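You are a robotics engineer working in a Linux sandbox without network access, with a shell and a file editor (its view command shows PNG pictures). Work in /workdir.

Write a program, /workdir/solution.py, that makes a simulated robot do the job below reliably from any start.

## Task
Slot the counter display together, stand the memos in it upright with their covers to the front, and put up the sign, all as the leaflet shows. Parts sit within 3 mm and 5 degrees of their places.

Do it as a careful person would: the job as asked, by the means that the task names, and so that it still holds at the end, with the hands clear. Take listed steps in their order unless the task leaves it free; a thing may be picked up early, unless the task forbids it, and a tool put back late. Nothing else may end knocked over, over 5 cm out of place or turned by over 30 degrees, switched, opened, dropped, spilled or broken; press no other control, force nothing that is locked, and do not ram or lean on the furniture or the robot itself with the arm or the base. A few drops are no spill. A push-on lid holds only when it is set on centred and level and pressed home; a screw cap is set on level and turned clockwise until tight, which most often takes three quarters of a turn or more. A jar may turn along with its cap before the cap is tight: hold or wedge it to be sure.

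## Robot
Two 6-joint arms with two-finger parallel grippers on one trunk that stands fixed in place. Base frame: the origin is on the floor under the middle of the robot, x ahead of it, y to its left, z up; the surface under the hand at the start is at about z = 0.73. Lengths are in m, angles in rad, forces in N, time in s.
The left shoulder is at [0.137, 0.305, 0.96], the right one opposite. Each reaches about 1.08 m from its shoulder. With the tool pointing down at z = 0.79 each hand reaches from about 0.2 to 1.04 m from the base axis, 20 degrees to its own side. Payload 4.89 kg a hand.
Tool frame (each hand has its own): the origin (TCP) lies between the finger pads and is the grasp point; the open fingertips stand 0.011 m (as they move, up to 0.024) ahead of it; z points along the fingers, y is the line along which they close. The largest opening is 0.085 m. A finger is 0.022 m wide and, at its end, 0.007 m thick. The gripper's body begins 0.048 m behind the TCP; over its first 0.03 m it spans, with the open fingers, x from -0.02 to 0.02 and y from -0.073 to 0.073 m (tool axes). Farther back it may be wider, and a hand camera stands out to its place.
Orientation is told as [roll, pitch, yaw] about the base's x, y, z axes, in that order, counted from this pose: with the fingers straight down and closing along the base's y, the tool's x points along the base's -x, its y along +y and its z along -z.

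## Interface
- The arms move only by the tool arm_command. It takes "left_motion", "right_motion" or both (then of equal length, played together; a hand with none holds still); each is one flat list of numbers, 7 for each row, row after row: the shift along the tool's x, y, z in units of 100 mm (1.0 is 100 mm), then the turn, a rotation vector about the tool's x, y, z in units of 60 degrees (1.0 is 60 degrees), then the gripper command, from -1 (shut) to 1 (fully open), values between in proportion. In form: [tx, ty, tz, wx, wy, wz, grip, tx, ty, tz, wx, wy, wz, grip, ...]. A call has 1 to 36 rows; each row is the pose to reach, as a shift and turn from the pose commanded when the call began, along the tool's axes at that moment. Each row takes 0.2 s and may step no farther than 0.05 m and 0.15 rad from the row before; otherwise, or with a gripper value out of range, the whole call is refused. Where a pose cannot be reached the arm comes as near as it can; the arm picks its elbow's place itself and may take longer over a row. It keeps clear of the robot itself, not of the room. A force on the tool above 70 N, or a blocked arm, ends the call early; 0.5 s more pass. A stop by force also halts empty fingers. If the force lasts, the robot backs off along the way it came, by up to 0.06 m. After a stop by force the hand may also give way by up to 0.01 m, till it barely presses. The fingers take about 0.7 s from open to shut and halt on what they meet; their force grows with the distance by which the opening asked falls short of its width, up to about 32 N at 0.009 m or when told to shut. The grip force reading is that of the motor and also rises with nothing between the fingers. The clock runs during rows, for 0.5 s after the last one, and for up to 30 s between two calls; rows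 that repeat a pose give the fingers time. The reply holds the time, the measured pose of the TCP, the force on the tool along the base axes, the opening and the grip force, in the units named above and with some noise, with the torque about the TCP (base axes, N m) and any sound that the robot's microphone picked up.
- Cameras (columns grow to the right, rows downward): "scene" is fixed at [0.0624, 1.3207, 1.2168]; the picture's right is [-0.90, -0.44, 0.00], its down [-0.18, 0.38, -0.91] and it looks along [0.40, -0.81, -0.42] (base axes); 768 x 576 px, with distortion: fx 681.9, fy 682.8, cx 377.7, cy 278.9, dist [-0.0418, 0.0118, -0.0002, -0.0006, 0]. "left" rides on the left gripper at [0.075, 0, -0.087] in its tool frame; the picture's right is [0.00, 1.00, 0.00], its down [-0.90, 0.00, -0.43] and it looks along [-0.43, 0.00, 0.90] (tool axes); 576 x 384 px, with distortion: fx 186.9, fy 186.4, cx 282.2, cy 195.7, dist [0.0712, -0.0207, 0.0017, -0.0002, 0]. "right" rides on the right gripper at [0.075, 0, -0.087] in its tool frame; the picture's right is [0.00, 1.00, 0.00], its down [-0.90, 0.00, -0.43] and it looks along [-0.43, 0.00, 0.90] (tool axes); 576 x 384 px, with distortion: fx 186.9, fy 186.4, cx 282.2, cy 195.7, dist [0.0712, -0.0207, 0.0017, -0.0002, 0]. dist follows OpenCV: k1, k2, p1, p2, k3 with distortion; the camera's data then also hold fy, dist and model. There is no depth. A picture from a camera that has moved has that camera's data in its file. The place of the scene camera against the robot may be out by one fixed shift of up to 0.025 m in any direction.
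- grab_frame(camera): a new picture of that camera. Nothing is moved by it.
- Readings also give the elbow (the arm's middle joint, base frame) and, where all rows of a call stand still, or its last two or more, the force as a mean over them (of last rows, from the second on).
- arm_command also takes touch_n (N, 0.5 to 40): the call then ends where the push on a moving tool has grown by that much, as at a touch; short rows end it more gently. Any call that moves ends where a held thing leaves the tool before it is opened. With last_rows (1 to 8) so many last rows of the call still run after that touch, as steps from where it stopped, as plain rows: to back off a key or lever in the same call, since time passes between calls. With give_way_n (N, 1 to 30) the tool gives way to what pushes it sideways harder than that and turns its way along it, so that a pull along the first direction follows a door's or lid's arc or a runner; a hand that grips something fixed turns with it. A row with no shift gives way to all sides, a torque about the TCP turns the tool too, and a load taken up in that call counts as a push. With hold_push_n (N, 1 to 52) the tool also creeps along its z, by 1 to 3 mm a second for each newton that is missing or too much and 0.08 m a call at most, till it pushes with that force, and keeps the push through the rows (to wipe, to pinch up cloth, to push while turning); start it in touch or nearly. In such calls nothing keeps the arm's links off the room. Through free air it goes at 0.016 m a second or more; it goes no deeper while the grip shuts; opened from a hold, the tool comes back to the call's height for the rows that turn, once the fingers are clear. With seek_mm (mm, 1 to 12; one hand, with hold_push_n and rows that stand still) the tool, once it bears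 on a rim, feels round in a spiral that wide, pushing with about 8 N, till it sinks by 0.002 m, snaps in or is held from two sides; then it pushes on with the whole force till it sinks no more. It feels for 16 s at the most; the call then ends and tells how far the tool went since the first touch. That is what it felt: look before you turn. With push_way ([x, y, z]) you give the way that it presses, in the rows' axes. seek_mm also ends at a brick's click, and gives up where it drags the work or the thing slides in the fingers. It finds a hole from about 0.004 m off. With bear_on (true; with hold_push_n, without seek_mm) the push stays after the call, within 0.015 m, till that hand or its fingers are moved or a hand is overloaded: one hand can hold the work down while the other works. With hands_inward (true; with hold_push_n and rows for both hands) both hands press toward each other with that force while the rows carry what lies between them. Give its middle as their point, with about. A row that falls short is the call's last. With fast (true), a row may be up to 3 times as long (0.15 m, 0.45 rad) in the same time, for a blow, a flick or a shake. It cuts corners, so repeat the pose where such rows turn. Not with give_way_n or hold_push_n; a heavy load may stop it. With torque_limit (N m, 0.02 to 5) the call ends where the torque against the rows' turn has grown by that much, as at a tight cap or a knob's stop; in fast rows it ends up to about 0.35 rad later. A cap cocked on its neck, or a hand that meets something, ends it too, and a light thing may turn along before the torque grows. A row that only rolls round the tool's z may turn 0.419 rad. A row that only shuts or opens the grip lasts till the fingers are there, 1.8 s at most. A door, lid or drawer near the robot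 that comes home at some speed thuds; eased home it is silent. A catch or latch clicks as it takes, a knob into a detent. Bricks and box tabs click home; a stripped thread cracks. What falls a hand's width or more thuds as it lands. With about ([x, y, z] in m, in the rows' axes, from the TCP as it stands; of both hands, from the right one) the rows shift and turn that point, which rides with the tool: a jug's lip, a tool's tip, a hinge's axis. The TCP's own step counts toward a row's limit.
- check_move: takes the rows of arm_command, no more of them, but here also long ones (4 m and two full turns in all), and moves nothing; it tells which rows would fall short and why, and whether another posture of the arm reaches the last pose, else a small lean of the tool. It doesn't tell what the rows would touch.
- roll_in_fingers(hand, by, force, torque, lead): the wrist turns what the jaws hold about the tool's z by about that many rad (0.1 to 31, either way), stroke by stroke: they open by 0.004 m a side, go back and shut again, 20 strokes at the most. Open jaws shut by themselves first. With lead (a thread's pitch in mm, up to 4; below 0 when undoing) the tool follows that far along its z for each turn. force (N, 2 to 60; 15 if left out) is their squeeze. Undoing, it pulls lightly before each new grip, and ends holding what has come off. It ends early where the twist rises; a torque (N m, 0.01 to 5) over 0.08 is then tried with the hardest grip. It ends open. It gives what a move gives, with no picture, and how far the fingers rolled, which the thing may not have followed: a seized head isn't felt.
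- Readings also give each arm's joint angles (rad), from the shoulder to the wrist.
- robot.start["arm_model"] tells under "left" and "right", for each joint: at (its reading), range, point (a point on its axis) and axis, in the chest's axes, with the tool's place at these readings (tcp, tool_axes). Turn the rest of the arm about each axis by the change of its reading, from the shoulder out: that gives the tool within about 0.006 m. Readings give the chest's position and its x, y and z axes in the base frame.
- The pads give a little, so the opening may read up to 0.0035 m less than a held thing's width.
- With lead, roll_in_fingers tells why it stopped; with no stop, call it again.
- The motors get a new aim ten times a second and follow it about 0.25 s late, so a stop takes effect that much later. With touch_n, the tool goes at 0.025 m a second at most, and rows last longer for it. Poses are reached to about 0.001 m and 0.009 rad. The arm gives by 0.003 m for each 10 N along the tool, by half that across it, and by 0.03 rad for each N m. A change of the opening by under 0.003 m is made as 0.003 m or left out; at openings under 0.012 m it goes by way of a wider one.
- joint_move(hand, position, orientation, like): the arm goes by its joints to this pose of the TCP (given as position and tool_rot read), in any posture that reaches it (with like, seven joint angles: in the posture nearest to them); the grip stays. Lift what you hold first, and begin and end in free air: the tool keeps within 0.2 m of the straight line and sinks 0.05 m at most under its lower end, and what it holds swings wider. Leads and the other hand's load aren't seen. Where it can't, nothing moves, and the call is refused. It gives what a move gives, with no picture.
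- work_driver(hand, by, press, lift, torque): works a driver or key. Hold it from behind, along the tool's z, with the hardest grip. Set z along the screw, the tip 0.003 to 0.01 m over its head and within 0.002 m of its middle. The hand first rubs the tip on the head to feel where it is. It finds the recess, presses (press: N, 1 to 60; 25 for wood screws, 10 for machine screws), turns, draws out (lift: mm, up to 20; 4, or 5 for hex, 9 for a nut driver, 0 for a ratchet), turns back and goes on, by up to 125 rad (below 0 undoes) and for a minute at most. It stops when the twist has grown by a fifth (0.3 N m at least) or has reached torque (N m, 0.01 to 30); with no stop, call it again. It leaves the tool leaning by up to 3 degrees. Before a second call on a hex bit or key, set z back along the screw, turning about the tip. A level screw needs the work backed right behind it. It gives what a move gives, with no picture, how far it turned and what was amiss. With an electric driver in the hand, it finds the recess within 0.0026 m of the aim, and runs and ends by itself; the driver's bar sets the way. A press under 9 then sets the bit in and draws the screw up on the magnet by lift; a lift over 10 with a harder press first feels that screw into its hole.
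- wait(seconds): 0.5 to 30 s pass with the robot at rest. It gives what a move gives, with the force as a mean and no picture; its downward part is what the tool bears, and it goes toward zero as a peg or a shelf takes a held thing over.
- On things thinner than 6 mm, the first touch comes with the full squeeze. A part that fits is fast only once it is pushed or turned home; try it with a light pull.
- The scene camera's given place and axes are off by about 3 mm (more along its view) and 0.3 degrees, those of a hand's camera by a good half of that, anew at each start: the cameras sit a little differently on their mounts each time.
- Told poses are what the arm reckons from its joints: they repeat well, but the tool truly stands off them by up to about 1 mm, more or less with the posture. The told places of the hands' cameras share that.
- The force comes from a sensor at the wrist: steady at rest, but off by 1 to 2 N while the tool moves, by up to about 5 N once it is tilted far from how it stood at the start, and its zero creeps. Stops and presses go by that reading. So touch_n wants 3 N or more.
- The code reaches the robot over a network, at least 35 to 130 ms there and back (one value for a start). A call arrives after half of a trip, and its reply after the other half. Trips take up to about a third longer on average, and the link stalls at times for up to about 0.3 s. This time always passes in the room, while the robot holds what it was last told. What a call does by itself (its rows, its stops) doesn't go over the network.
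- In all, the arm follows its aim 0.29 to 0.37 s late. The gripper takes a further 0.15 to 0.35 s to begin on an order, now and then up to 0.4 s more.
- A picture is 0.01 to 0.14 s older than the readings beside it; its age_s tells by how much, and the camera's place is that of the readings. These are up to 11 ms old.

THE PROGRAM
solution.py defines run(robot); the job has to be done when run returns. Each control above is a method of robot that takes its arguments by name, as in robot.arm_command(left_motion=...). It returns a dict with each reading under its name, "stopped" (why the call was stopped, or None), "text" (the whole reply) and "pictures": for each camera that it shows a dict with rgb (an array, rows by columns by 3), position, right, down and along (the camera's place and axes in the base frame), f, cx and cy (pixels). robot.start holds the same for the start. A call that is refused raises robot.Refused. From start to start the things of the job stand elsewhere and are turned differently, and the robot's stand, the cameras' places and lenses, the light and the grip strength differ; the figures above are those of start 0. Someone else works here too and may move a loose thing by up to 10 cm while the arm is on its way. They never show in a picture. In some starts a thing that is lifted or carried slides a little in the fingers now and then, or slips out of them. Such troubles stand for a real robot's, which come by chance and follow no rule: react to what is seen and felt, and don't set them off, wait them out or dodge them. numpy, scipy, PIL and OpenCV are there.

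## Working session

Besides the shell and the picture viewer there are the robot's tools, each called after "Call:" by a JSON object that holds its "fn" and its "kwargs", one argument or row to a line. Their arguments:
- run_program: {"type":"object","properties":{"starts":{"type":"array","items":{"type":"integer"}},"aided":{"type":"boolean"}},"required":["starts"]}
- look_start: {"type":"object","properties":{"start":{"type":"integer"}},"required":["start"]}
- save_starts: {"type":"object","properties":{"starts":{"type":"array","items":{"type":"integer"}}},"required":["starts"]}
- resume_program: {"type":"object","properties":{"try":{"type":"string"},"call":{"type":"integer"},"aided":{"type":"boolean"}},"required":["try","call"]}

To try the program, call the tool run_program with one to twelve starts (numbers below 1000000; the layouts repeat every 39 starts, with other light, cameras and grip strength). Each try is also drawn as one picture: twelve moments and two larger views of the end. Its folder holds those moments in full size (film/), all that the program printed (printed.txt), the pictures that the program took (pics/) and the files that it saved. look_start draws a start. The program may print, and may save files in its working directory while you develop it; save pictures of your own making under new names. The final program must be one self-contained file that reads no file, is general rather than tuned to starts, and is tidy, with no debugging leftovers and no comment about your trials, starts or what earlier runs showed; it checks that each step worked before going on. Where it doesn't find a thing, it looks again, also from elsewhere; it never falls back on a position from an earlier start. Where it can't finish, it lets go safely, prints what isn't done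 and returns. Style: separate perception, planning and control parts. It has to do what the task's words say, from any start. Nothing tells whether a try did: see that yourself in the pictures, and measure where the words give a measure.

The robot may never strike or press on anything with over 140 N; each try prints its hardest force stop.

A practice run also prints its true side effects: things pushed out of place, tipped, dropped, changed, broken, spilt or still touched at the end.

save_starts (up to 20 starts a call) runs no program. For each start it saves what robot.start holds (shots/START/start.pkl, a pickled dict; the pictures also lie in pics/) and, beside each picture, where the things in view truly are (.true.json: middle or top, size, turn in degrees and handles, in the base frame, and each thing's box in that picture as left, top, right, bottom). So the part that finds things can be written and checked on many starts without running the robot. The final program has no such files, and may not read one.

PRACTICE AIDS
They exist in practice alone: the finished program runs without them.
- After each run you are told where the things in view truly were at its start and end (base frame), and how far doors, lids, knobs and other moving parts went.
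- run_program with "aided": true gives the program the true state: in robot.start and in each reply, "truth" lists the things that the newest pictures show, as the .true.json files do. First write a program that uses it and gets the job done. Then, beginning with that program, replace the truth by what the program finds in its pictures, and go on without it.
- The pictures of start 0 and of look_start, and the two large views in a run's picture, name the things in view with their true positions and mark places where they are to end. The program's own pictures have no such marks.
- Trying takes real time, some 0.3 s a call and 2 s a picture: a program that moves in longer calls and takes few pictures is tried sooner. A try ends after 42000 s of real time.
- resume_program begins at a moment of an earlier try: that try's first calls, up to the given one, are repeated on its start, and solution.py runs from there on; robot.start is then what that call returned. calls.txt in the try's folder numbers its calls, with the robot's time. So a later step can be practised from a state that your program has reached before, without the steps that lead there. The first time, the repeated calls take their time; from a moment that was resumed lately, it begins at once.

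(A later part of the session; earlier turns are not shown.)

```bash
cd /workdir && cat src/a_geometry.py && cat t4.py
```

```text
"""Slot the counter display together, stand the memos in it and put up the sign.

The file has five parts: geometry, the kit, perception, planning and control.
Lengths are in metres, except in the kit's drawings, which are in millimetres.
"""
import itertools
from collections import namedtuple
from functools import cached_property, lru_cache

import cv2
import numpy as np
from scipy.spatial.transform import Rotation

# ======================================================================================
# Geometry
# ======================================================================================

MM = 0.001
DEG = np.pi / 180
UP = np.array([0.0, 0.0, 1.0])
FINGERS_DOWN = np.diag([-1.0, 1.0, -1.0])
inv = np.linalg.inv
norm = np.linalg.norm


def unit(v):
    v = np.asarray(v, float)
    return v / np.maximum(norm(v, axis=-1, keepdims=True), 1e-12)


def wrap(angle):
    return (angle + np.pi) % (2 * np.pi) - np.pi


def pose(place=(0, 0, 0), turn=(0, 0, 0)):
    """A 4 x 4 pose from a place and a rotation vector or matrix."""
    turn = np.asarray(turn, float)
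    T = np.eye(4)
    T[:3, :3] = turn if turn.ndim == 2 else Rotation.from_rotvec(turn).as_matrix()
    T[:3, 3] = place
    return T


def standing(x, y, z, yaw=0.0):
    return pose((x, y, z), (0, 0, yaw))


def twist(T):
    """The shift and the rotation vector of a pose, as six numbers."""
    return np.r_[T[:3, 3], Rotation.from_matrix(T[:3, :3]).as_rotvec()]


def untwist(six):
    return pose(six[:3], six[3:])


def spread(x=0.0, y=0.0, z=0.0, roll=0.0, pitch=0.0, yaw=0.0):
    """How far a pose may be off, along and about its own axes, in millimetres and degrees."""
    return np.array([x * MM, y * MM, z * MM, roll * DEG, pitch * DEG, yaw * DEG])


def shifted(T, by):
    return pose(by) @ T


def carry(T, points):
    return np.asarray(points) @ T[:3, :3].T + T[:3, 3]


def heading(T):
    return np.arctan2(T[1, 0], T[0, 0])


def line(start, end, step, turn_step=0.14):
    """Poses along the straight way from start (left out) to end."""
    shift = end[:3, 3] - start[:3, 3]
    turn = twist(inv(start) @ end)[3:]
    count = int(max(1, np.ceil(norm(shift) / step - 1e-6), np.ceil(norm(turn) / turn_step)))
    return [shifted(start @ pose(turn=turn * k / count), shift * k / count) for k in range(1, count + 1)]


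class Boxes:
    """A set of oriented boxes: what hides things from a camera and what a hand must avoid."""

    def __init__(self, frames=(), halves=()):
        self.frames = np.array(frames, float).reshape(-1, 4, 4)
        self.halves = np.array(halves, float).reshape(-1, 3)

    @staticmethod
    def drawn(*spans):
        """Boxes given as (x0, x1, y0, y1, z0, z1) in millimetres."""
        spans = np.array(spans, float).reshape(-1, 3, 2) * MM
        return Boxes([pose(s.mean(1)) for s in spans], abs(spans[..., 1] - spans[..., 0]) / 2)

    @staticmethod
    def bars(starts, ends, across, halves):
        """Boxes that run from point to point, with the given half widths."""
        along = unit(ends - starts)
        side = unit(np.cross(along, across))
        frames = np.zeros(along.shape[:-1] + (4, 4))
        frames[..., :3, :] = np.stack([np.cross(side, along), side, along, (starts + ends) / 2], -1)
        frames[..., 3, 3] = 1
        length = norm(ends - starts, axis=-1)[..., None] / 2
        return Boxes(frames, np.concatenate([np.broadcast_to(halves, length.shape[:-1] + (2,)), length], -1))

    @staticmethod
    def join(sets):
        sets = [Boxes()] + list(sets)
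        return Boxes(np.concatenate([s.frames for s in sets]), np.concatenate([s.halves for s in sets]))

    def at(self, T):
        """These boxes at a pose, or at each of several poses."""
        frames = np.asarray(T).reshape(-1, 1, 4, 4) @ self.frames
        return Boxes(frames, np.tile(self.halves, (len(frames), 1)))

    def grown(self, by):
        return Boxes(self.frames, np.maximum(self.halves + by, 1e-5))

    def corners(self):
        signs = np.array(list(itertools.product((-1, 1), repeat=3)))
        local = signs * self.halves[:, None]
        return (local @ self.frames[:, :3, :3].transpose(0, 2, 1) + self.frames[:, None, :3, 3]).reshape(-1, 3)

    def gaps(self, other, enough=0.05):
        """Each box's least distance to other boxes (below zero where they overlap), up to enough."""
        span, other_span = ((abs(b.frames[:, :3, :3]) @ b.halves[..., None])[..., 0] for b in (self, other))
        near = np.ones((len(span), len(other_span)), bool)
        for k in range(3):
            near &= abs(other.frames[:, k, 3] - self.frames[:, k, 3, None]) < span[:, k, None] + other_span[:, k] + enough
        least, pairs = np.full(len(span), float(enough)), np.argwhere(near)
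        for first in range(0, len(pairs), 20000):
            i, j = pairs[first:first + 20000].T
            np.minimum.at(least, i, self._apart(self.frames[i], self.halves[i], other.frames[j], other.halves[j]))
        return least

    @staticmethod
    def _apart(frames, halves, other_frames, other_halves):
        """For pairs of boxes, the widest gap along any of the axes that may separate them."""
        a, b = frames[:, :3, :3].transpose(0, 2, 1), other_frames[:, :3, :3].transpose(0, 2, 1)
        crossed = np.cross(a[:, :, None], b[:, None]).reshape(-1, 9, 3)
        crossed = np.where(norm(crossed, axis=-1, keepdims=True) > 1e-3, unit(crossed), a[:, :1])
        axes = np.concatenate([a, b, crossed], 1)
        reach = (abs(axes @ frames[:, :3, :3]) @ halves[..., None]
                 + abs(axes @ other_frames[:, :3, :3]) @ other_halves[..., None])
        return (abs(axes @ (other_frames[:, :3, 3:] - frames[:, :3, 3:])) - reach).max(1)[:, 0]

    def gap(self, other, enough=0.05):
        return self.gaps(other, enough).min(initial=enough)

    def gaps_at(self, poses, other, enough=0.05):
        """The gap to other boxes with these boxes at each of several poses."""
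        return self.at(poses).gaps(other, enough).reshape(-1, len(self.frames)).min(1, initial=enough)

    def hide(self, eye, points):
        """Which points are hidden from the eye by one of the boxes."""
        hidden = np.zeros(len(points), bool)
        rays = points - eye
        length = norm(rays, axis=1)
        for T, half in zip(self.frames, self.halves):
            middle = T[:3, 3] - eye
            ahead = rays @ middle / length
            near = np.nonzero((middle @ middle - ahead ** 2 < half @ half) & ~hidden)[0]
            if len(near):
                origin, way = -middle @ T[:3, :3], rays[near] @ T[:3, :3] + 1e-12
                a, b = (-half - origin) / way, (half - origin) / way
                enter, leave = np.minimum(a, b).max(1), np.maximum(a, b).min(1)
                hidden[near] = (enter < leave) & (enter < 1) & (leave > 0)
        return hidden


class Arm:
    """Closed-form kinematics of one arm, in the posture that it has at the start."""

    JOINTS = [0, 1, 3, 4, 5, 6]
    LINK_HALVES = np.array([0.062, 0.06, 0.045, 0.045, 0.045, 0.042])

    def __init__(self, model, chest):
        point = np.array(model["point"])[self.JOINTS] + chest
        axis = unit(np.array(model["axis"])[self.JOINTS])
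        tool = pose(np.array(model["tcp"]) + chest, np.array(model["tool_axes"]).T)
        side, along = axis[1], tool[:3, 2]
        self.limits = np.array(model["range"])[self.JOINTS]
        self.foot = point[0]
        self.hand = (tool[:3, 3] - point[4]) @ along
        wrist = tool[:3, 3] - self.hand * along
        self.upper, self.fore, self.link = (
            norm(np.cross(v, side)) for v in (point[2] - point[1], point[3] - point[2], wrist - point[3]))
        self.offset = (wrist - self.foot) @ side
        ways = [UP, side, side, side, np.cross(along, side), along]
        self.signs = np.sign([a @ w for a, w in zip(axis, ways)])
        self.zero = np.array(model["at"])[self.JOINTS] - self.signs * self._angles(tool)

    def _angles(self, T):
        along = T[..., :3, 2]
        wrist = T[..., :3, 3] - self.hand * along - self.foot
        with np.errstate(invalid="ignore"):
            swing = (np.arctan2(wrist[..., 1], wrist[..., 0])
                     - np.arcsin(self.offset / norm(wrist[..., :2], axis=-1)))
            ahead = np.stack([np.cos(swing), np.sin(swing), 0 * swing], -1)
            side = np.cross(UP, ahead)
            link = unit(np.cross(along, side))
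            end = wrist - self.link * link
            r, h = (end * ahead).sum(-1), end[..., 2]
            elbow = np.arccos((r * r + h * h - self.upper ** 2 - self.fore ** 2) / (2 * self.upper * self.fore))
        shoulder = np.arctan2(r, h) - np.arctan2(self.fore * np.sin(elbow), self.upper + self.fore * np.cos(elbow))
        pitch = np.arctan2((link * ahead).sum(-1), link[..., 2]) - shoulder - elbow
        lean = np.arctan2((along * side).sum(-1), (along * np.cross(side, link)).sum(-1))
        x = T[..., :3, 0]
        roll = np.arctan2(-(x * np.cross(along, link)).sum(-1), -(x * link).sum(-1))
        return np.stack([swing, shoulder, elbow, pitch, lean, roll], -1)

    def joints(self, T):
        """The joint angles for tool poses; not a number where out of reach."""
        middle = self.limits.mean(1)
        return middle + wrap(self.zero + self.signs * self._angles(np.asarray(T)) - middle)

    def lean(self, q):
        """How far the tool leans out of the arm's plane. The wrist is singular at a right angle."""
        return q[..., 4] - self.zero[4]

    def _chain(self, q):
        swing, shoulder, elbow, pitch, lean, roll = np.moveaxis((q - self.zero) * self.signs, -1, 0)[..., None]
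        ahead = np.concatenate([np.cos(swing), np.sin(swing), 0 * swing], -1)
        side = np.cross(UP, ahead)
        upper, fore, link = (np.sin(a) * ahead + np.cos(a) * UP
                             for a in (shoulder, shoulder + elbow, shoulder + elbow + pitch))
        along = np.cos(lean) * np.cross(side, link) + np.sin(lean) * side
        x = -np.cos(roll) * link - np.sin(roll) * np.cross(along, link)
        bend = self.foot + self.upper * upper
        end = bend + self.fore * fore
        across = self.offset * side
        wrist = end + across + self.link * link
        return (self.foot + across, bend + across, bend, end, end + across, wrist), x, along

    def tool(self, q):
        """The tool poses for joint angles."""
        chain, x, along = self._chain(q)
        T = np.zeros(q.shape[:-1] + (4, 4))
        T[..., :3, :] = np.stack([x, np.cross(along, x), along, chain[-1] + self.hand * along], -1)
        T[..., 3, 3] = 1
        return T

    def links(self, q):
        """The arm's links as boxes, for one posture or several."""
        chain, _, along = self._chain(q)
        points = np.stack(chain + (chain[-1] + 0.1 * along,), -2)
        starts, ends = points[..., :-1, :], points[..., 1:, :]
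        beyond = unit(ends - starts) * self.LINK_HALVES[:, None]
        return Boxes.bars(starts - beyond, ends + beyond * [[1], [1], [1], [1], [1], [0]],
                          np.array([0.01, 0.02, 1.0]), np.c_[self.LINK_HALVES, self.LINK_HALVES])


"""offline planner test on all layouts"""
from dv import *
import time
LEAF={**pickle.load(open('leaf0.pkl','rb')),**pickle.load(open('leaf1.pkl','rb'))}
def world(i):
    s=pickle.load(open(f'shots/{i}/start.pkl','rb')); rig=Rig(type('R',(),{'start':s})); S=Scene()
    for sh,T in truth_world(i).items():
        r=Body(sh,T); S.stands[sh]=r; S.bodies+=[r]+[Body(p,seat,r,RACK_PLAY[p]) for p,seat in RACK_SEATS.get(sh,[])]
    for b,c in zip([b for b in S.group(S.stands[LONG_RACK])+S.group(S.stands[SHORT_RACK]) if b.shape is MEMO],'teal purple purple orange purple teal orange orange teal'.split()): b.colour=c
    L=Body(LEAFLET,LEAF[i]); B=S.stands[BASE].pose[:3,3]; d=carry(inv(L.pose),B)
    if L.boxes.gap(S.obstacles())<0 or d[1]>-.03 or abs(d[0])>.25:
        yaw=(-90 if B[1]>.3 else -135)*DEG; L.local=standing(*B,yaw)@pose((.08,0,0))
        while L.boxes.gap(S.obstacles())<0.012: L.local=L.local@pose((0,.005,0))
    S.stands[LEAFLET]=L; S.bodies.append(L); return S,rig
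if __name__=='__main__':
  note=lambda *a: None
  import dv; dv.note=note
  for i in map(int,sys.argv[1:]):
    S,rig=world(i); P=Planner(S,rig.hands); out=[]; t=time.time(); base=S.stands[BASE]; steps=leaflet_steps()
    def put(h,T): h.aim=h.frame.local=T
    def move(h,T,rest=False):
        o=P.other(h)
        if not rest and o.duty is not RESTING and not o.load: move(o,P.rest(o),True)
        if P.route(h,T) is None:
            tool,ob=h.tool(),P.obstacles(h,[h.load],o.pose); out.append('NOROUTE(%s rest%d load%d up%d down%d %s %s)'%(h.side,rest,bool(h.load),len(P.ladder(h,h.aim,tool,ob)),len(P.ladder(h,T,tool,ob)),h.joints,h.arm.joints(T)))
        put(h,T); h.duty=RESTING if rest else WORKING
    for h in rig.hands: put(h,P.rest(h))
    m=P.base_move(steps)
    if m: out.append('[%s%d %d %d %d]'%(m[0].hand.side[0],np.arccos(-m[0].grasp[2,2])/DEG,*mm(inv(base.pose)@m[1])[[0,1,5]])); base.local=m[1]
    for st in steps:
        parts=[b for b in S.unused() if b.shape is st.shape and b.colour==st.colour]
        p=P.fetch(st,parts)
        if not p: out.append('NOPLAN:'+st.name); parts[0].local=st.seat; parts[0].parent=base; continue
        h=p.hand; how=HANDLING[st.shape]; h.opening=h.asked=how.approach*MM
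        G=p.part.pose@p.grasp; move(h,P.highest(h,G,.08)); put(h,G); p.part.hand_to(h.frame,None); h.load=p.part; h.opening=.006; h.asked=0
        put(h,shifted(G,.036*UP)); se=P.setting(p,st); tag=''
        def desc(p): x=carry(p.grasp,(0,0,.008))[0]*1000; tilt=np.arccos(-p.grasp[2,2])/DEG; return p.hand.side[0].upper()+('%.0f'%tilt if tilt>1 else '')+('@%d'%x if abs(x)>30 else '')
        if not se:
            T,q=P.meeting(p,st); move(h,T); tag=desc(p)+'>'; k=q.hand; k.opening=k.asked=how.approach*MM; move(k,backed(p.part.pose@q.grasp,.05)[0]); put(k,p.part.pose@q.grasp)
            p.part.hand_to(k.frame,None); k.load,h.load=p.part,None; k.opening=.006; k.asked=0; h.opening=h.asked=how.approach*MM; put(h,backed(T,.05)[0]); p=q; h=k; se=P.setting(p,st)
        H=base.pose@se.seat@p.grasp
        seat=base.pose@se.seat; top=max(b.boxes.corners()[:,2].max() for b in S.group(base))
        move(h,P.highest(h,H,top+.025-seat[2,3])); o=P.other(h); o.asked=WIDEST
        poses=np.array([p.part.pose,*raised(seat,st.entry,0)]); r=P.watch_route(h,p.part,poses,poses@inv(p.part.local)); w='{-}'
        if r:
            put(o,o.arm.tool(r[-1])); o.duty=WATCHING; e=carry(inv(seat)@o.pose,CAMERA_PLACE)-p.part.shape.boxes.corners().mean(0)-st.entry*UP/2; w='{%d,%.1f}'%(norm(e)*100,abs(unit(e)[1]))
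        put(h,H); p.part.hand_to(base,None); h.load=None; put(h,P.highest(h,H,.04)); h.opening=h.asked=how.release*MM
        if st.shape in (RAIL,NAME_RAIL):
            k,T=P.pressing(p.part,0,.01); w+='p%s%d'%(k.side[0]*(k is not h),(inv(seat)@T@(0,0,.024,1))[0]*1000); k.asked=0
            if k is h:
                if P.route(h,shifted(T,.025*UP)) is None: w+='NOROUTE'
                put(h,shifted(T,.025*UP))
            else: move(k,shifted(T,.025*UP))
        e=min(h.arm.joints(T)[2] for T in raised(H,0,st.entry+.008))
        out.append(tag+desc(p)+('+%d'%round(se.early*1000) if se.early else '')+('!%.2f'%e if e<.28 else '')+w)
    print(i,'%.0fs'%(time.time()-t),*out,flush=True)
```

```bash
cd /workdir && cat src/b_kit.py src/c_vision.py src/d_survey.py
```

```text
# ======================================================================================
# The kit: shapes of its parts, and their places as the leaflet shows them.
# A part's frame: x along its face, y through it from front to back, z up from its foot.
# ======================================================================================

TABLE_Z = 0.73
X, Y, Z = np.eye(3)


class Shape:
    """Solid boxes, sampled edges (each with the normals of its two faces) and coloured marks."""

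    def __init__(self, name, *spans):
        self.name = name
        self.boxes = Boxes.drawn(*spans)
        self.edges = np.zeros((0, 4, 3))
        self.marks = []

    def edge(self, a, b, face, other_face, spacing=4.0):
        a, b = np.array(a, float), np.array(b, float)
        count = int(round(norm(b - a) / spacing))
        rows = [[(a + (b - a) * (k + 0.5) / count) * MM, unit(b - a), face, other_face] for k in range(count)]
        self.edges = np.concatenate([self.edges, np.reshape(rows, (-1, 4, 3))])
        return self

    def prism(self, outline, low, high, axis=1, spacing=4.0):
        """The edges of an anticlockwise outline that is drawn out along one axis."""
        def point(uv, w):
            return np.insert(np.array(uv, float), axis, w)

        ends = list(zip(outline, outline[1:] + outline[:1]))
        rims = [unit(point((b[1] - a[1], a[0] - b[0]), 0)) for a, b in ends]
        for k, (a, b) in enumerate(ends):
            for w, sign in ((low, -1), (high, 1)):
                self.edge(point(a, w), point(b, w), rims[k], point((0, 0), sign), spacing)
            if rims[k] @ rims[k - 1] < 0.8:
                self.edge(point(a, low), point(a, high), rims[k], rims[k - 1], spacing)
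        return self

    def block(self, x0, x1, y0, y1, z0, z1, spacing=4.0):
        return self.prism([(x0, z0), (x1, z0), (x1, z1), (x0, z1)], y0, y1, spacing=spacing)

    def mark(self, look, xs, ys, z, weight=1.0):
        """Points with this look from wherever they are seen (or seldom, with a weight below 0).

        A look is a colour, or "edge": one along x, or with a weight below 0 one along y.
        """
        self.marks.append((look, np.array(list(itertools.product(xs, ys, [z])), float) * MM, weight))
        return self


SLOTS_X = (-132, -44, 44, 132)
RAILS_YZ = ((-28.5, 12), (-9.5, 42), (9.5, 72), (28.5, 72))
POCKETS_X = (-88, 0, 88)
POCKETS_YZ = ((-19, 12), (0, 42), (19, 72))
SIGN_XYZ = (154, 0, 16)
TOP_STEP_Y = 25.8
COLUMNS = ("orange", "teal", "purple")


def base_shape():
    end, side, low, high, slot, wall, hole = 164, 44.3, -11.7, 7.3, 2.3, 36.8, 4.3
    shape = Shape("base", (-end, end, -side, side, 0, 12), (-end, end, low, side, 0, 42),
                  (-end, end, high, side, 0, 72))
    shape.prism([(-side, 0), (side, 0), (side, 72), (high, 72), (high, 42), (low, 42), (low, 12), (-side, 12)],
                -end, end, axis=0, spacing=6)
    stairs = [(-wall, 12), (low, 12), (low, 42), (high, 42), (high, 72), (wall, 72)]
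    for x in SLOTS_X:
        for (a, b), face in zip(zip(stairs, stairs[1:]), itertools.cycle((Z, -Y))):
            for sign in (-1, 1):
                shape.edge((x + sign * slot, *a), (x + sign * slot, *b), face, face, 2.5)
        for y, z in (stairs[0], stairs[-1]):
            shape.edge((x - 1, y, z), (x + 1, y, z), Z, Z, 1)
    x, y = SIGN_XYZ[:2]
    for sign in (-1, 1):
        shape.edge((x + sign * hole, y - 3, 42), (x + sign * hole, y + 3, 42), Z, Z, 1.5)
        shape.edge((x - 3, y + sign * hole, 42), (x + 3, y + sign * hole, 42), Z, Z, 1.5)
    along = range(-156, 157, 24)
    shape.mark("walnut", along, (14, 37), 72).mark("walnut", along, (-37, 0, 37), 12)
    shape.mark("walnut", along, (52,), 72, -0.4).mark("walnut", along, (-52,), 12, -0.4)
    shape.mark("walnut", (-172, 172), (14, 37), 72, -0.3).mark("walnut", (-172, 172), (-37, -14), 12, -0.3)
    return shape.mark("edge", along, (side,), 72, 0.6).mark("edge", along, (-side,), 12, 0.4)


def upright_shape():
    shape = Shape("upright", (-36.5, -26, -2, 2, 0, 28), (-36.5, -31, -2, 2, 0, 46), (-26, -7, -2, 2, 0, 58),
                  (-20, -12, -2, 2, 0, 70), (-7, 36.5, -2, 2, 0, 88), (2, 36.5, -2, 2, 0, 106))
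    shape.mark("birch", (-20, 0, 15, 30), (0,), 40).mark("birch", (5, 20, 32), (0,), 84)
    shape.mark("birch", (-46, 46), (0,), 40, -0.5).mark("edge", (8, 20, 32), (0,), 106, 0.6)
    return shape.prism([
        (-35.5, 0), (35.5, 0), (36.5, 1), (36.5, 104.3), (35, 106), (32.3, 106), (30.8, 104.3), (30.8, 88),
        (26.2, 88), (26.2, 104.3), (24.7, 106), (13.3, 106), (11.8, 104.3), (11.8, 88), (7.2, 88), (7.2, 103),
        (5.5, 105.7), (-6, 80), (-7.2, 74), (-7.2, 58), (-11.8, 58), (-11.8, 73), (-13.5, 75.7), (-25, 50),
        (-26.2, 44), (-26.2, 28), (-30.8, 28), (-30.8, 44.3), (-32.3, 46), (-35, 46), (-36.5, 44.3), (-36.5, 1),
    ], -2, 2, spacing=3)


def rail_shape(name, colour):
    outline = [(-144, 40), (-144, 1.5), (-142.5, 0)]
    for x in SLOTS_X:
        outline += [(x - 3.8, 0), (x - 2.3, 1.5), (x - 2.3, 20), (x + 2.3, 20), (x + 2.3, 1.5), (x + 3.8, 0)]
    shape = Shape(name, (-144, 144, -2, 2, 0, 40))
    shape.prism(outline + [(142.5, 0), (144, 1.5), (144, 40)], -2, 2, spacing=4.5)
    for sign in (-1, 1):
        shape.edge((sign * 144, -1, 40), (sign * 144, 1, 40), Z, sign * X, 0.7)
    along = range(-135, 136, 30)
    shape.mark("edge", along, (0,), 40).mark(colour, along, (0,), 24, 3.0 if colour == "crimson" else 0.3)
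    return shape.mark("crimson", (-155, 155), (0,), 24, -0.5)


def memo_shape():
    shape = Shape("memo", (-40.5, 40.5, -4, 4, 0, 127))
    shape.block(-35.5, 40.5, -4, 4, 0, 127)
    shape.mark("cover", (-25, 0, 30), (0,), 84).mark("cover", (-50, 50), (0,), 106, -0.4)
    shape.mark("edge", (-30, -10, 10, 33), (0,), 127).mark("plain", (-25, 0, 30), (0,), 127, 0.4)
    return shape.edge((40.5, -2.5, 127), (40.5, 2.5, 127), Z, X, 1)


def sign_shape():
    shape = Shape("sign", (-4, 4, -4, 4, 0, 122), (4, 54, -1, 1, 84, 120))
    shape.block(-4, 4, -4, 4, 0, 122, 3)
    return shape.block(4, 54, -1, 1, 84, 120, 3).mark("yellow", (15, 30, 45), (0,), 104)


def leaflet_shape():
    """An A3 sheet that leans back by 30 degrees on its stand."""
    slope, face = np.array([0, 0.5, 0.866]), np.array([0, -0.866, 0.5])
    shape = Shape("leaflet", (-210, 210, 10, 190, 0, 6))
    sheet = Boxes.bars(np.zeros((1, 3)), 300 * MM * slope[None], X, np.array([210, 2]) * MM).at(pose(-3 * MM * face))
    shape.boxes = Boxes.join([shape.boxes, sheet])
    corners = [-210 * X, 210 * X, 210 * X + 297 * slope, -210 * X + 297 * slope]
    for a, b in zip(corners, corners[1:] + corners[:1]):
        shape.edge(a, b, face, face, 8)
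    panels = (-165, -135, -65, -35, 35, 65, 135, 165)
    for xs, up, weight in ((panels, 218, 1), (panels, 135, 1), ((-130, -100, -75, 20, 90, 160), 48, 1),
                           ((-200, -185, -25, -5, 200), 48, -0.7), ((-203, -100, 0, 97, 203), 135, -0.7)):
        shape.mark("dark", xs, (up * slope[1],), up * slope[2], weight)
    return shape.mark("edge", range(-200, 201, 40), (297 * slope[1],), 297 * slope[2])


def rack_shape(name, slots, width, *spans):
    """A wooden rack with slots of this width across its first block."""
    shape = Shape(name, *spans)
    for span in spans:
        x0, x1, y0, y1, _, top = span
        shape.block(*span, spacing=6).mark("wood", (x0 + 8, 0, x1 - 8), (y0 + 8, y1 - 8), top, 0.5)
    x0, x1, _, _, _, top = spans[0]
    for y, side in itertools.product(slots, (-0.5, 0.5)):
        shape.edge((x0, y + side * width, top), (x1, y + side * width, top), Z, Z, 8)
    return shape


BASE, UPRIGHT, MEMO, SIGN, LEAFLET = base_shape(), upright_shape(), memo_shape(), sign_shape(), leaflet_shape()
NAME_RAIL, RAIL = rail_shape("name rail", "crimson"), rail_shape("rail", "plain")
UPRIGHT_SLOTS, RAIL_SLOTS = (60, 20, -20, -60), (-54, -18, 18, 54)
LONG_SLOTS, SHORT_SLOTS = (-84, -42, 0, 42, 84), (-63, -21, 21, 63)
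UPRIGHT_RACK = rack_shape("upright rack", UPRIGHT_SLOTS, 4.6, (-31.6, 31.6, -76.4, 76.4, 0, 22),
                          (-20, 20, -112, -76.4, 0, 30.2))
RAIL_RACK = rack_shape("rail rack", RAIL_SLOTS, 4.8, (-109.2, 109.2, -70, 70, 0, 18.8))
LONG_RACK = rack_shape("long memo rack", LONG_SLOTS, 9, (-29.8, 29.8, -102.4, 102.4, 0, 30))
SHORT_RACK = rack_shape("short memo rack", SHORT_SLOTS, 9, (-29.8, 29.8, -81.4, 81.4, 0, 30))

RACK_PLAY = {UPRIGHT: spread(0.8, 0.4, 0.1, 1.2, 0.1, 0.3), SIGN: spread(0.7, 0.7, 0.3, 2.5, 2.5, 4),
             NAME_RAIL: spread(1, 0.4, 0.1, 2, 0.03, 0.2), RAIL: spread(1, 0.4, 0.1, 2, 0.03, 0.2),
             MEMO: spread(1, 0.6, 0.1, 1.2, 0.1, 0.5)}
RACK_SEATS = {
    UPRIGHT_RACK: [(UPRIGHT, standing(0, y * MM, 6 * MM)) for y in UPRIGHT_SLOTS]
    + [(SIGN, standing(0, -96.5 * MM, 8.5 * MM, -90 * DEG))],
    RAIL_RACK: [(NAME_RAIL if y < -50 else RAIL, standing(0, y * MM, 6 * MM)) for y in RAIL_SLOTS],
    LONG_RACK: [(MEMO, standing(0, y * MM, 6 * MM)) for y in LONG_SLOTS],
    SHORT_RACK: [(MEMO, standing(0, y * MM, 6 * MM)) for y in SHORT_SLOTS],
}


WIDEST = 0.085
CAMERA_PLACE = np.array([0.075, 0, -0.087])


def finger_tip(opening):
    """How far the fingertips stand ahead of the TCP, in millimetres."""
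    return 24 - 57 + np.sqrt(57 ** 2 - (opening / MM / 2 - 6.2) ** 2)


def gripper_boxes(opening, with_camera=True):
    """The gripper in the tool frame."""
    w, tip = opening / MM / 2, finger_tip(opening)
    spans = [(-20, 20, -25, 25, -75, -48), (-30, 30, -43, 43, -95, -68), (-39, 39, -39, 39, -145, -88),
             (-57, -28, -18, 18, -120, -78)]
    if with_camera:
        spans += [(30, 101, -16, 16, -132, -96), (78, 96, -16, 16, -96, -82)]
    starts, ends, halves = [], [], []
    for s in (-1, 1):
        spans += [(-11, 11, s * w, s * (w + 6.5), tip - 37.5, tip),
                  (-7.5, 7.5, s * w, s * (w + 13.3), tip - 45, tip - 6)]
        inner, outer = (0, s * (w + 7), tip - 44), (0, s * (w + 24), tip - 50)
        starts += [inner, outer, inner]
        ends += [(0, s * 13, -77), (0, s * (58 + w / 4), -72 - w / 2.5), outer]
        halves += [(19.5, 7), (14, 7.5), (8, 6)]
    starts, ends = np.array(starts) * MM, np.array(ends) * MM
    beyond = unit(ends - starts) * 6 * MM
    return Boxes.join([Boxes.drawn(*spans), Boxes.bars(starts - beyond, ends + beyond, X, np.array(halves) * MM)])


def gripper_outline():
    """Edges of the wide open gripper that its own camera sees against the room: pads, inner links and body."""
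    shape = Shape("gripper")
    ends = (((10.3, 43.6, 7.4), (10.3, 49, 8)), ((10.3, 49.5, 6.6), (10.3, 49.5, 1.6)),
            ((-10.8, 42.6, 3.5), (-10.8, 42.6, -24.5)), ((-4.7, 41.9, 8.6), (8.3, 41.9, 8.6)),
            ((18.9, 29, -50.4), (18.9, 20.4, -60.4)), ((10.6, 9, -49.4), (10.6, 14, -49.4)))
    for (a, b), side in itertools.product(ends, (-1, 1)):
        shape.edge(np.multiply(a, (1, side, 1)), np.multiply(b, (1, side, 1)), X, -Z, 1)
    return shape


class Body:
    """A thing in the room: its shape, its pose on whatever carries it, and its play about its seat there."""

    def __init__(self, shape, local, parent=None, play=None):
        self.shape, self.local, self.parent = shape, local, parent
        self.seat, self.play = local, play
        self.colour = None

    @property
    def pose(self):
        return self.local if self.parent is None else self.parent.pose @ self.local

    @property
    def boxes(self):
        return self.shape.boxes.at(self.pose)

    def lineage(self):
        return [self] + (self.parent.lineage() if self.parent else [])

    def hand_to(self, parent, play, seat=None):
        """Change what carries this body, leaving it where it is."""
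        self.local = self.pose if parent is None else inv(parent.pose) @ self.pose
        self.parent, self.play, self.seat = parent, play, self.local if seat is None else seat


# ======================================================================================
# Perception
# ======================================================================================

class Mount:
    """The correction to a camera's told pose (local), which lies within its play round a first guess (seat).

    A firm one belongs to the hand that does the work: things are measured against it.
    """

    def __init__(self, play, seat=np.eye(4), firm=False):
        self.local = self.seat = seat
        self.play, self.firm = play, firm


class View:
    """One picture with its camera, and the robot's own parts as they stood when it was taken."""

    def __init__(self, picture, mount, robot_boxes):
        axes = np.array([picture["right"], picture["down"], picture["along"]], float).T
        self.told = pose(picture["position"], Rotation.from_matrix(axes).as_matrix())
        self.focal = np.array([picture["f"], picture.get("fy", picture["f"])], float)
        self.centre = np.array([picture["cx"], picture["cy"]]) - 0.5
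        self.dist = np.array(picture.get("dist", np.zeros(5)), float)
        self.mount, self.robot_boxes = mount, robot_boxes
        self.rgb = np.asarray(picture["rgb"], np.uint8)
        self.size = np.array(self.rgb.shape[1::-1])
        self.corner = 1.05 * norm(self.size / 2 / self.focal)
        mix = np.array([[0.3, 0.5, 0.2], [1.0, -1.0, 0.0], [0.4, 0.4, -0.8]], np.float32)
        self.tones = cv2.transform(np.log(self.rgb.astype(np.float32) + 25), mix)
        self.tones[..., 1:] = cv2.GaussianBlur(self.tones[..., 1:], (0, 0), 0.6)

    @property
    def pose(self):
        return self.told @ self.mount.local

    @cached_property
    def hues(self):
        """Lightness, red over green and yellow over blue, as logarithms, with the bright parts as white."""
        logs = np.log(self.rgb.astype(np.float32) + 8)
        light = logs.mean(2)
        white = (light >= np.percentile(light, 60)) & (self.rgb.max(2) < 250)
        cast = np.median((logs - light[..., None])[white], 0) if white.any() else 0
        mix = np.array([[1 / 3, 1 / 3, 1 / 3], [1, -1, 0], [0.5, 0.5, -1]], np.float32)
        return cv2.transform(logs - np.float32(cast + np.percentile(light, 85)), mix)

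    def project(self, points):
        """The pixels of points; far outside the picture for those that are out of view."""
        T = self.pose
        q = (points - T[:3, 3]) @ T[:3, :3]
        depth = np.maximum(q[..., 2], 1e-4)
        x, y = q[..., 0] / depth, q[..., 1] / depth
        r = x * x + y * y
        k1, k2, p1, p2, k3 = self.dist
        scale = 1 + r * (k1 + r * (k2 + r * k3))
        bent = np.stack([x * scale + 2 * p1 * x * y + p2 * (r + 2 * x * x),
                         y * scale + p1 * (r + 2 * y * y) + 2 * p2 * x * y], -1)
        return np.where(r[..., None] < self.corner ** 2, bent * self.focal + self.centre, -1000.0)

    def inside(self, pixels, margin=3):
        return ((pixels > margin) & (pixels < self.size - 1 - margin)).all(-1)

    def sees(self, points, boxes):
        """Which points are in the picture and hidden neither by the boxes nor by the robot."""
        seen = self.inside(self.project(points))
        for hiding in (self.robot_boxes, boxes):
            seen[seen] = ~hiding.hide(self.pose[:3, 3], points[seen])
        return seen

    @staticmethod
    def sample(image, pixels):
        grid = pixels.astype(np.float32).reshape(len(pixels), -1, 2)
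        values = cv2.remap(image, grid[..., 0], grid[..., 1], cv2.INTER_LINEAR, borderMode=cv2.BORDER_REPLICATE)
        return values.reshape(pixels.shape[:-1] + image.shape[2:])


class Trace:
    """The edge samples of one body that one view can see, and what the picture shows across them."""

    STEP = 0.5
    FAINT = 0.05

    def __init__(self, view, body, hiding):
        self.view, self.body = view, body
        T = body.pose
        edges = body.shape.edges
        points = carry(T, edges[:, 0])
        sight = unit(view.pose[:3, 3] - points)
        turned = edges[:, 1:] @ T[:3, :3].T
        facing = (turned[:, 1:] * sight[:, None]).sum(-1).max(1) > 0.03
        facing &= abs((turned[:, 0] * sight).sum(-1)) < 0.99
        facing[facing] = view.sees(points[facing] + 0.001 * sight[facing], hiding)
        self.edges = edges[facing]

    def look(self, reach):
        """Project the samples, and measure the contrast along each one's normal, so many pixels far."""
        view, T = self.view, self.body.pose
        self.points = carry(T, self.edges[:, 0])
        self.pixels = view.project(self.points)
        slopes = (view.project(self.points[:, None] + 1e-4 * np.eye(3)) - self.pixels[:, None]) / 1e-4
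        along = unit(np.einsum("ni,nij->nj", self.edges[:, 1] @ T[:3, :3].T, slopes))
        self.normal = along[:, ::-1] * (1, -1)
        self.gain = np.einsum("nij,nj->ni", slopes, self.normal)
        offsets = np.arange(-reach - 1.5, reach + 1.6, self.STEP)
        across = self.pixels[:, None] + offsets[:, None] * self.normal[:, None]
        tones = sum(view.sample(view.tones, across + side * along[:, None]) for side in (-0.8, 0, 0.8)) / 3
        tones = tones[:, 2:] + 2 * tones[:, 1:-1] + tones[:, :-2]
        self.contrast = norm(tones[:, 2:] - tones[:, :-2], axis=-1) / 4
        self.offsets = offsets[2:-2]

    def peaks(self):
        c = self.contrast
        top = (c[:, 1:-1] >= c[:, :-2]) & (c[:, 1:-1] > c[:, 2:])
        bend = np.maximum(2 * c[:, 1:-1] - c[:, :-2] - c[:, 2:], 1e-9)
        at = self.offsets[1:-1] + self.STEP * np.clip((c[:, 2:] - c[:, :-2]) / (2 * bend), -0.5, 0.5)
        strength = c[:, 1:-1] ** 2 / (c[:, 1:-1] ** 2 + self.FAINT ** 2)
        return at, strength * top

    def nearest(self, width):
        """For each sample the offset of the likeliest edge in the picture, and the trust in it."""
        at, strength = self.peaks()
        trust = strength * np.exp(-0.5 * (at / width) ** 2)
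        pick = np.arange(len(at)), trust.argmax(1)
        return at[pick], trust[pick]

    def rewards(self, width):
        """For each sample and each offset, how near a clear edge it lies."""
        strength = self.peaks()[1].astype(np.float32)
        table = strength.copy()
        for k in range(1, min(int(2.5 * width / self.STEP) + 1, strength.shape[1])):
            fade = np.float32(np.exp(-0.5 * (k * self.STEP / width) ** 2))
            table[:, k:] = np.maximum(table[:, k:], fade * strength[:, :-k])
            table[:, :-k] = np.maximum(table[:, :-k], fade * strength[:, k:])
        return table

    def leverage(self, frame):
        """Pixels along each normal for a shift along, and a turn about, the axes of a frame."""
        R = frame[:3, :3]
        return np.c_[self.gain @ R, np.cross(self.points - frame[:3, 3], self.gain) @ R]

    def swell(self):
        """Pixels along each normal by which a part may look thicker than it is. The fit allows for that."""
        return 0.3 * MM * (self.gain @ self.body.pose[:3, 1]) * np.sign(self.edges[:, 0, 1])


Match = namedtuple("Match", "share count")


class Fitter:
    """Moves bodies, and corrects cameras, until the bodies' edges lie on those in the pictures."""

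    def __init__(self, bodies):
        self.bodies = bodies

    def traces(self, views, bodies):
        shown = list(dict.fromkeys(list(self.bodies) + list(bodies)))
        boxes = {b: b.boxes for b in shown}
        traces = []
        for body in bodies:
            hiding = Boxes.join(boxes[b].grown(-0.0004 if b is body else 0.0002) for b in shown)
            traces += [Trace(view, body, hiding) for view in views]
        return [t for t in traces if len(t.edges)]

    def match(self, views, bodies):
        """The share of the bodies' visible edges that the pictures bear out, and their number."""
        trust = [np.zeros(0)]
        for trace in self.traces(views, bodies):
            trace.look(2)
            trust.append(trace.nearest(0.8)[1])
        trust = np.concatenate(trust)
        return Match(trust.sum() / max(len(trust), 1), len(trust))

    def search(self, views, bodies, mover, span, pivot=np.eye(4), tries=6000):
        """Shift and turn the mover, within the span, to where the bodies' edges fit best."""
        traces = self.traces(views, bodies)
        if not traces:
            return
        free = np.nonzero(span)[0]
        levers = []
        for trace in traces:
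            trace.look(1)
            frame = trace.view.pose if isinstance(mover, Mount) else mover.pose @ pivot
            levers.append(trace.leverage(frame)[:, free] * span[free] * (-1 if isinstance(mover, Mount) else 1))
        lever = np.concatenate(levers)
        pixels = np.maximum(np.percentile(abs(lever), 85, axis=0), 0.3)
        step = max(0.7, (np.prod(2 * pixels + 1) / tries) ** (1 / len(free)))
        reach = int(min(60, np.percentile(abs(lever).sum(1), 95) + 3))
        tables = []
        for trace in traces:
            trace.look(reach)
            tables.append(trace.rewards(0.75 * step))
        table = np.concatenate(tables)
        table = np.pad(table - table.mean(1, keepdims=True), ((0, 0), (1, 1)))
        grid = np.array(list(itertools.product(*(np.linspace(-1, 1, 2 * int(np.ceil(p / step)) + 1) for p in pixels))))
        rows = np.arange(0, len(table), max(1, len(table) // 1200))
        index = (grid @ lever[rows].T / Trace.STEP + table.shape[1] / 2).astype(np.int32)
        score = table[rows, np.clip(index, 0, table.shape[1] - 1)].sum(1)
        move = np.zeros(6)
        move[free] = grid[np.argmax(score * (1 - 0.03 * (grid ** 2).sum(1)))] * span[free]
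        mover.local = mover.local @ pivot @ untwist(move) @ inv(pivot)
        if step > 1.0:
            finer = np.zeros(6)
            finer[free] = span[free] * np.minimum(1, 1.6 * step / pixels)
            self.search(views, bodies, mover, finer, pivot, tries)

    def refine(self, views, bodies, movers, homes=None, widths=(1.5, 1.0, 0.7, 0.7)):
        """Least squares over the movers (bodies or mounts), each with a spread.

        The spread counts from a mover's entry in homes, or else from where it is now.
        Returns how far each mover may still be off.
        """
        homes = {m: (homes or {}).get(m, m.local) for m in movers}
        slots = {m: slice(6 * k, 6 * k + 6) for k, m in enumerate(movers)}
        prior = np.diag(1 / (np.concatenate(list(movers.values())) ** 2 + 1e-14))
        traces = self.traces(views, bodies)
        for width in widths:
            normal = prior.copy()
            pull = -prior @ np.concatenate([twist(inv(homes[m]) @ m.local) for m in movers])
            for trace in traces:
                trace.look(3)
                offset, trust = trace.nearest(width)
                lever = np.zeros((len(offset), len(pull)))
                for mover in trace.body.lineage():
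                    if mover in slots:
                        lever[:, slots[mover]] = trace.leverage(mover.pose)
                if trace.view.mount in slots:
                    lever[:, slots[trace.view.mount]] = -trace.leverage(trace.view.pose)
                weight, swell = trust / 0.6 ** 2, trace.swell()
                weighted = lever.T * weight
                weighted -= np.outer(weighted @ swell, weight * swell) / (weight @ swell ** 2 + 1)
                normal += weighted @ lever
                pull += weighted @ offset
            step = np.linalg.solve(normal, pull)
            for mover in movers:
                mover.local = mover.local @ untwist(step[slots[mover]])
        doubts = np.sqrt(np.diag(inv(normal)))
        return {m: doubts[slots[m]] for m in movers}


def ramp(value, low, high):
    return np.clip((value - low) / (high - low), 0, 1)


def colour_shares(hues):
    """How much each pixel looks like each of the kit's colours, up to 1. Dark means darker than what is round it."""
    light, red, yellow = np.moveaxis(hues, -1, 0)
    round_about = cv2.GaussianBlur(hues, (0, 0), 8)[..., 0]
    wood = ramp(yellow, 0.1, 0.2) * ramp(red, 0.02, 0.1) * ramp(red + yellow, 1.0, 0.8)
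    teal, purple = ramp(red, -0.1, -0.3), ramp(yellow, -0.1, -0.22) * ramp(red, -0.1, 0.0)
    orange = ramp(red + yellow, 0.65, 0.85) * ramp(yellow, 0.2, 0.35) * ramp(red, 0.2, 0.3)
    return {"wood": wood, "walnut": wood * ramp(light, 0.15, -0.45), "birch": wood * ramp(light, -1.0, -0.6),
            "teal": teal, "purple": purple, "orange": orange, "cover": np.maximum.reduce([teal, purple, orange]),
            "crimson": ramp(red - yellow, 0.35, 0.6) * ramp(red, 0.4, 0.6), "yellow": ramp(yellow - red, 0.35, 0.6),
            "plain": ramp(np.hypot(red, yellow), 0.25, 0.12), "dark": np.clip((round_about - light) / 0.2, -1, 1)}


class Survey:
    """What several views agree on at each spot of level planes over the table."""

    CELL = 0.004

    def __init__(self, views, low, high):
        self.views, self.layers = views, {}
        self.low = np.array(low[:2], float)
        self.size = 2 * np.ceil((np.array(high[:2]) - self.low) / self.CELL / 2).astype(int)

    def layer(self, height):
        level = round(height / self.CELL)
        if level not in self.layers:
            spots = self.low + (2 * np.stack(np.indices(self.size // 2), -1) + 0.5) * self.CELL
            points = np.insert(spots, 2, TABLE_Z + level * self.CELL, axis=-1)
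            sums, weights = {}, 0.1
            for view in self.views:
                looks, weight = self._looks(view, points)
                sums = {name: sums.get(name, 0) + weight * look for name, look in looks.items()}
                weights = weights + weight
            self.layers[level] = {name: (total / weights).astype(np.float32) for name, total in sums.items()}
        return self.layers[level]

    def _looks(self, view, points):
        def to_cells(image):
            return cv2.resize(image, tuple(self.size[::-1].tolist()), interpolation=cv2.INTER_AREA)

        sight = view.pose[:3, 3] - points
        seen = view.sees(points.reshape(-1, 3), Boxes()).reshape(points.shape[:2])
        sharp = np.minimum(1, view.focal[0] * 0.0025 * sight[..., 2] / (sight ** 2).sum(-1)).clip(0) ** 2
        weight = to_cells(cv2.erode(seen.astype(np.float32), np.ones((3, 3))) * sharp)
        fine = cv2.resize(view.project(points).astype(np.float32), None, fx=4, fy=4)
        hues = view.sample(view.hues, fine)
        dx, dy = (cv2.Sobel(hues, cv2.CV_32F, *order, scale=1 / 8) for order in ((0, 1), (1, 0)))
        xx, yy, xy = (cv2.GaussianBlur((a * b).sum(-1), (0, 0), 1.0) for a, b in ((dx, dx), (dy, dy), (dx, dy)))
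        energy = xx + yy + 0.04 ** 2
        looks = {"cos": to_cells((yy - xx) / energy), "sin": to_cells(-2 * xy / energy)}
        return {**colour_shares(to_cells(hues)), **looks}, weight

    def places(self, members, count, yaws):
        """The likeliest poses, each with its score, of a group of (shape, pose within the group)."""
        marks = [(look, carry(T, points), weight / len(points), heading(T))
                 for shape, T in members for look, points, weight in shape.marks]
        total = sum(max(weight, 0) * len(points) for _, points, weight, _ in marks)
        pad = int(max(norm(points[:, :2], axis=1).max() for _, points, _, _ in marks) / self.CELL) + 2
        found = []
        for yaw in yaws:
            score = np.zeros(self.size, np.float32)
            for look, points, weight, turn in marks:
                layer, twice = self.layer(points[0, 2]), 2 * (yaw + turn)
                image = layer[look] if look != "edge" else cv2.addWeighted(
                    layer["cos"], np.cos(twice), layer["sin"], np.sin(twice), 0)
                image = cv2.copyMakeBorder(image * np.float32(weight / total), *[pad] * 4, cv2.BORDER_CONSTANT)
                for i, j in np.round(carry(standing(0, 0, 0, yaw), points)[:, :2] / self.CELL).astype(int) + pad:
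                    score += image[i:i + self.size[0], j:j + self.size[1]]
            peaks = np.argwhere((score == cv2.dilate(score, np.ones((7, 7)))) & (score > 0.6 * score.max()))
            found += [(score[tuple(at)], *(self.low + at * self.CELL), yaw) for at in peaks]
        best = []
        for score, x, y, yaw in sorted(found, reverse=True):
            if all(np.hypot(x - b[1], y - b[2]) > 0.025 or abs(wrap(yaw - b[3])) > 15 * DEG for b in best):
                best.append((score, x, y, yaw))
            if len(best) == count:
                break
        return [(score, standing(x, y, TABLE_Z, yaw)) for score, x, y, yaw in best]
```

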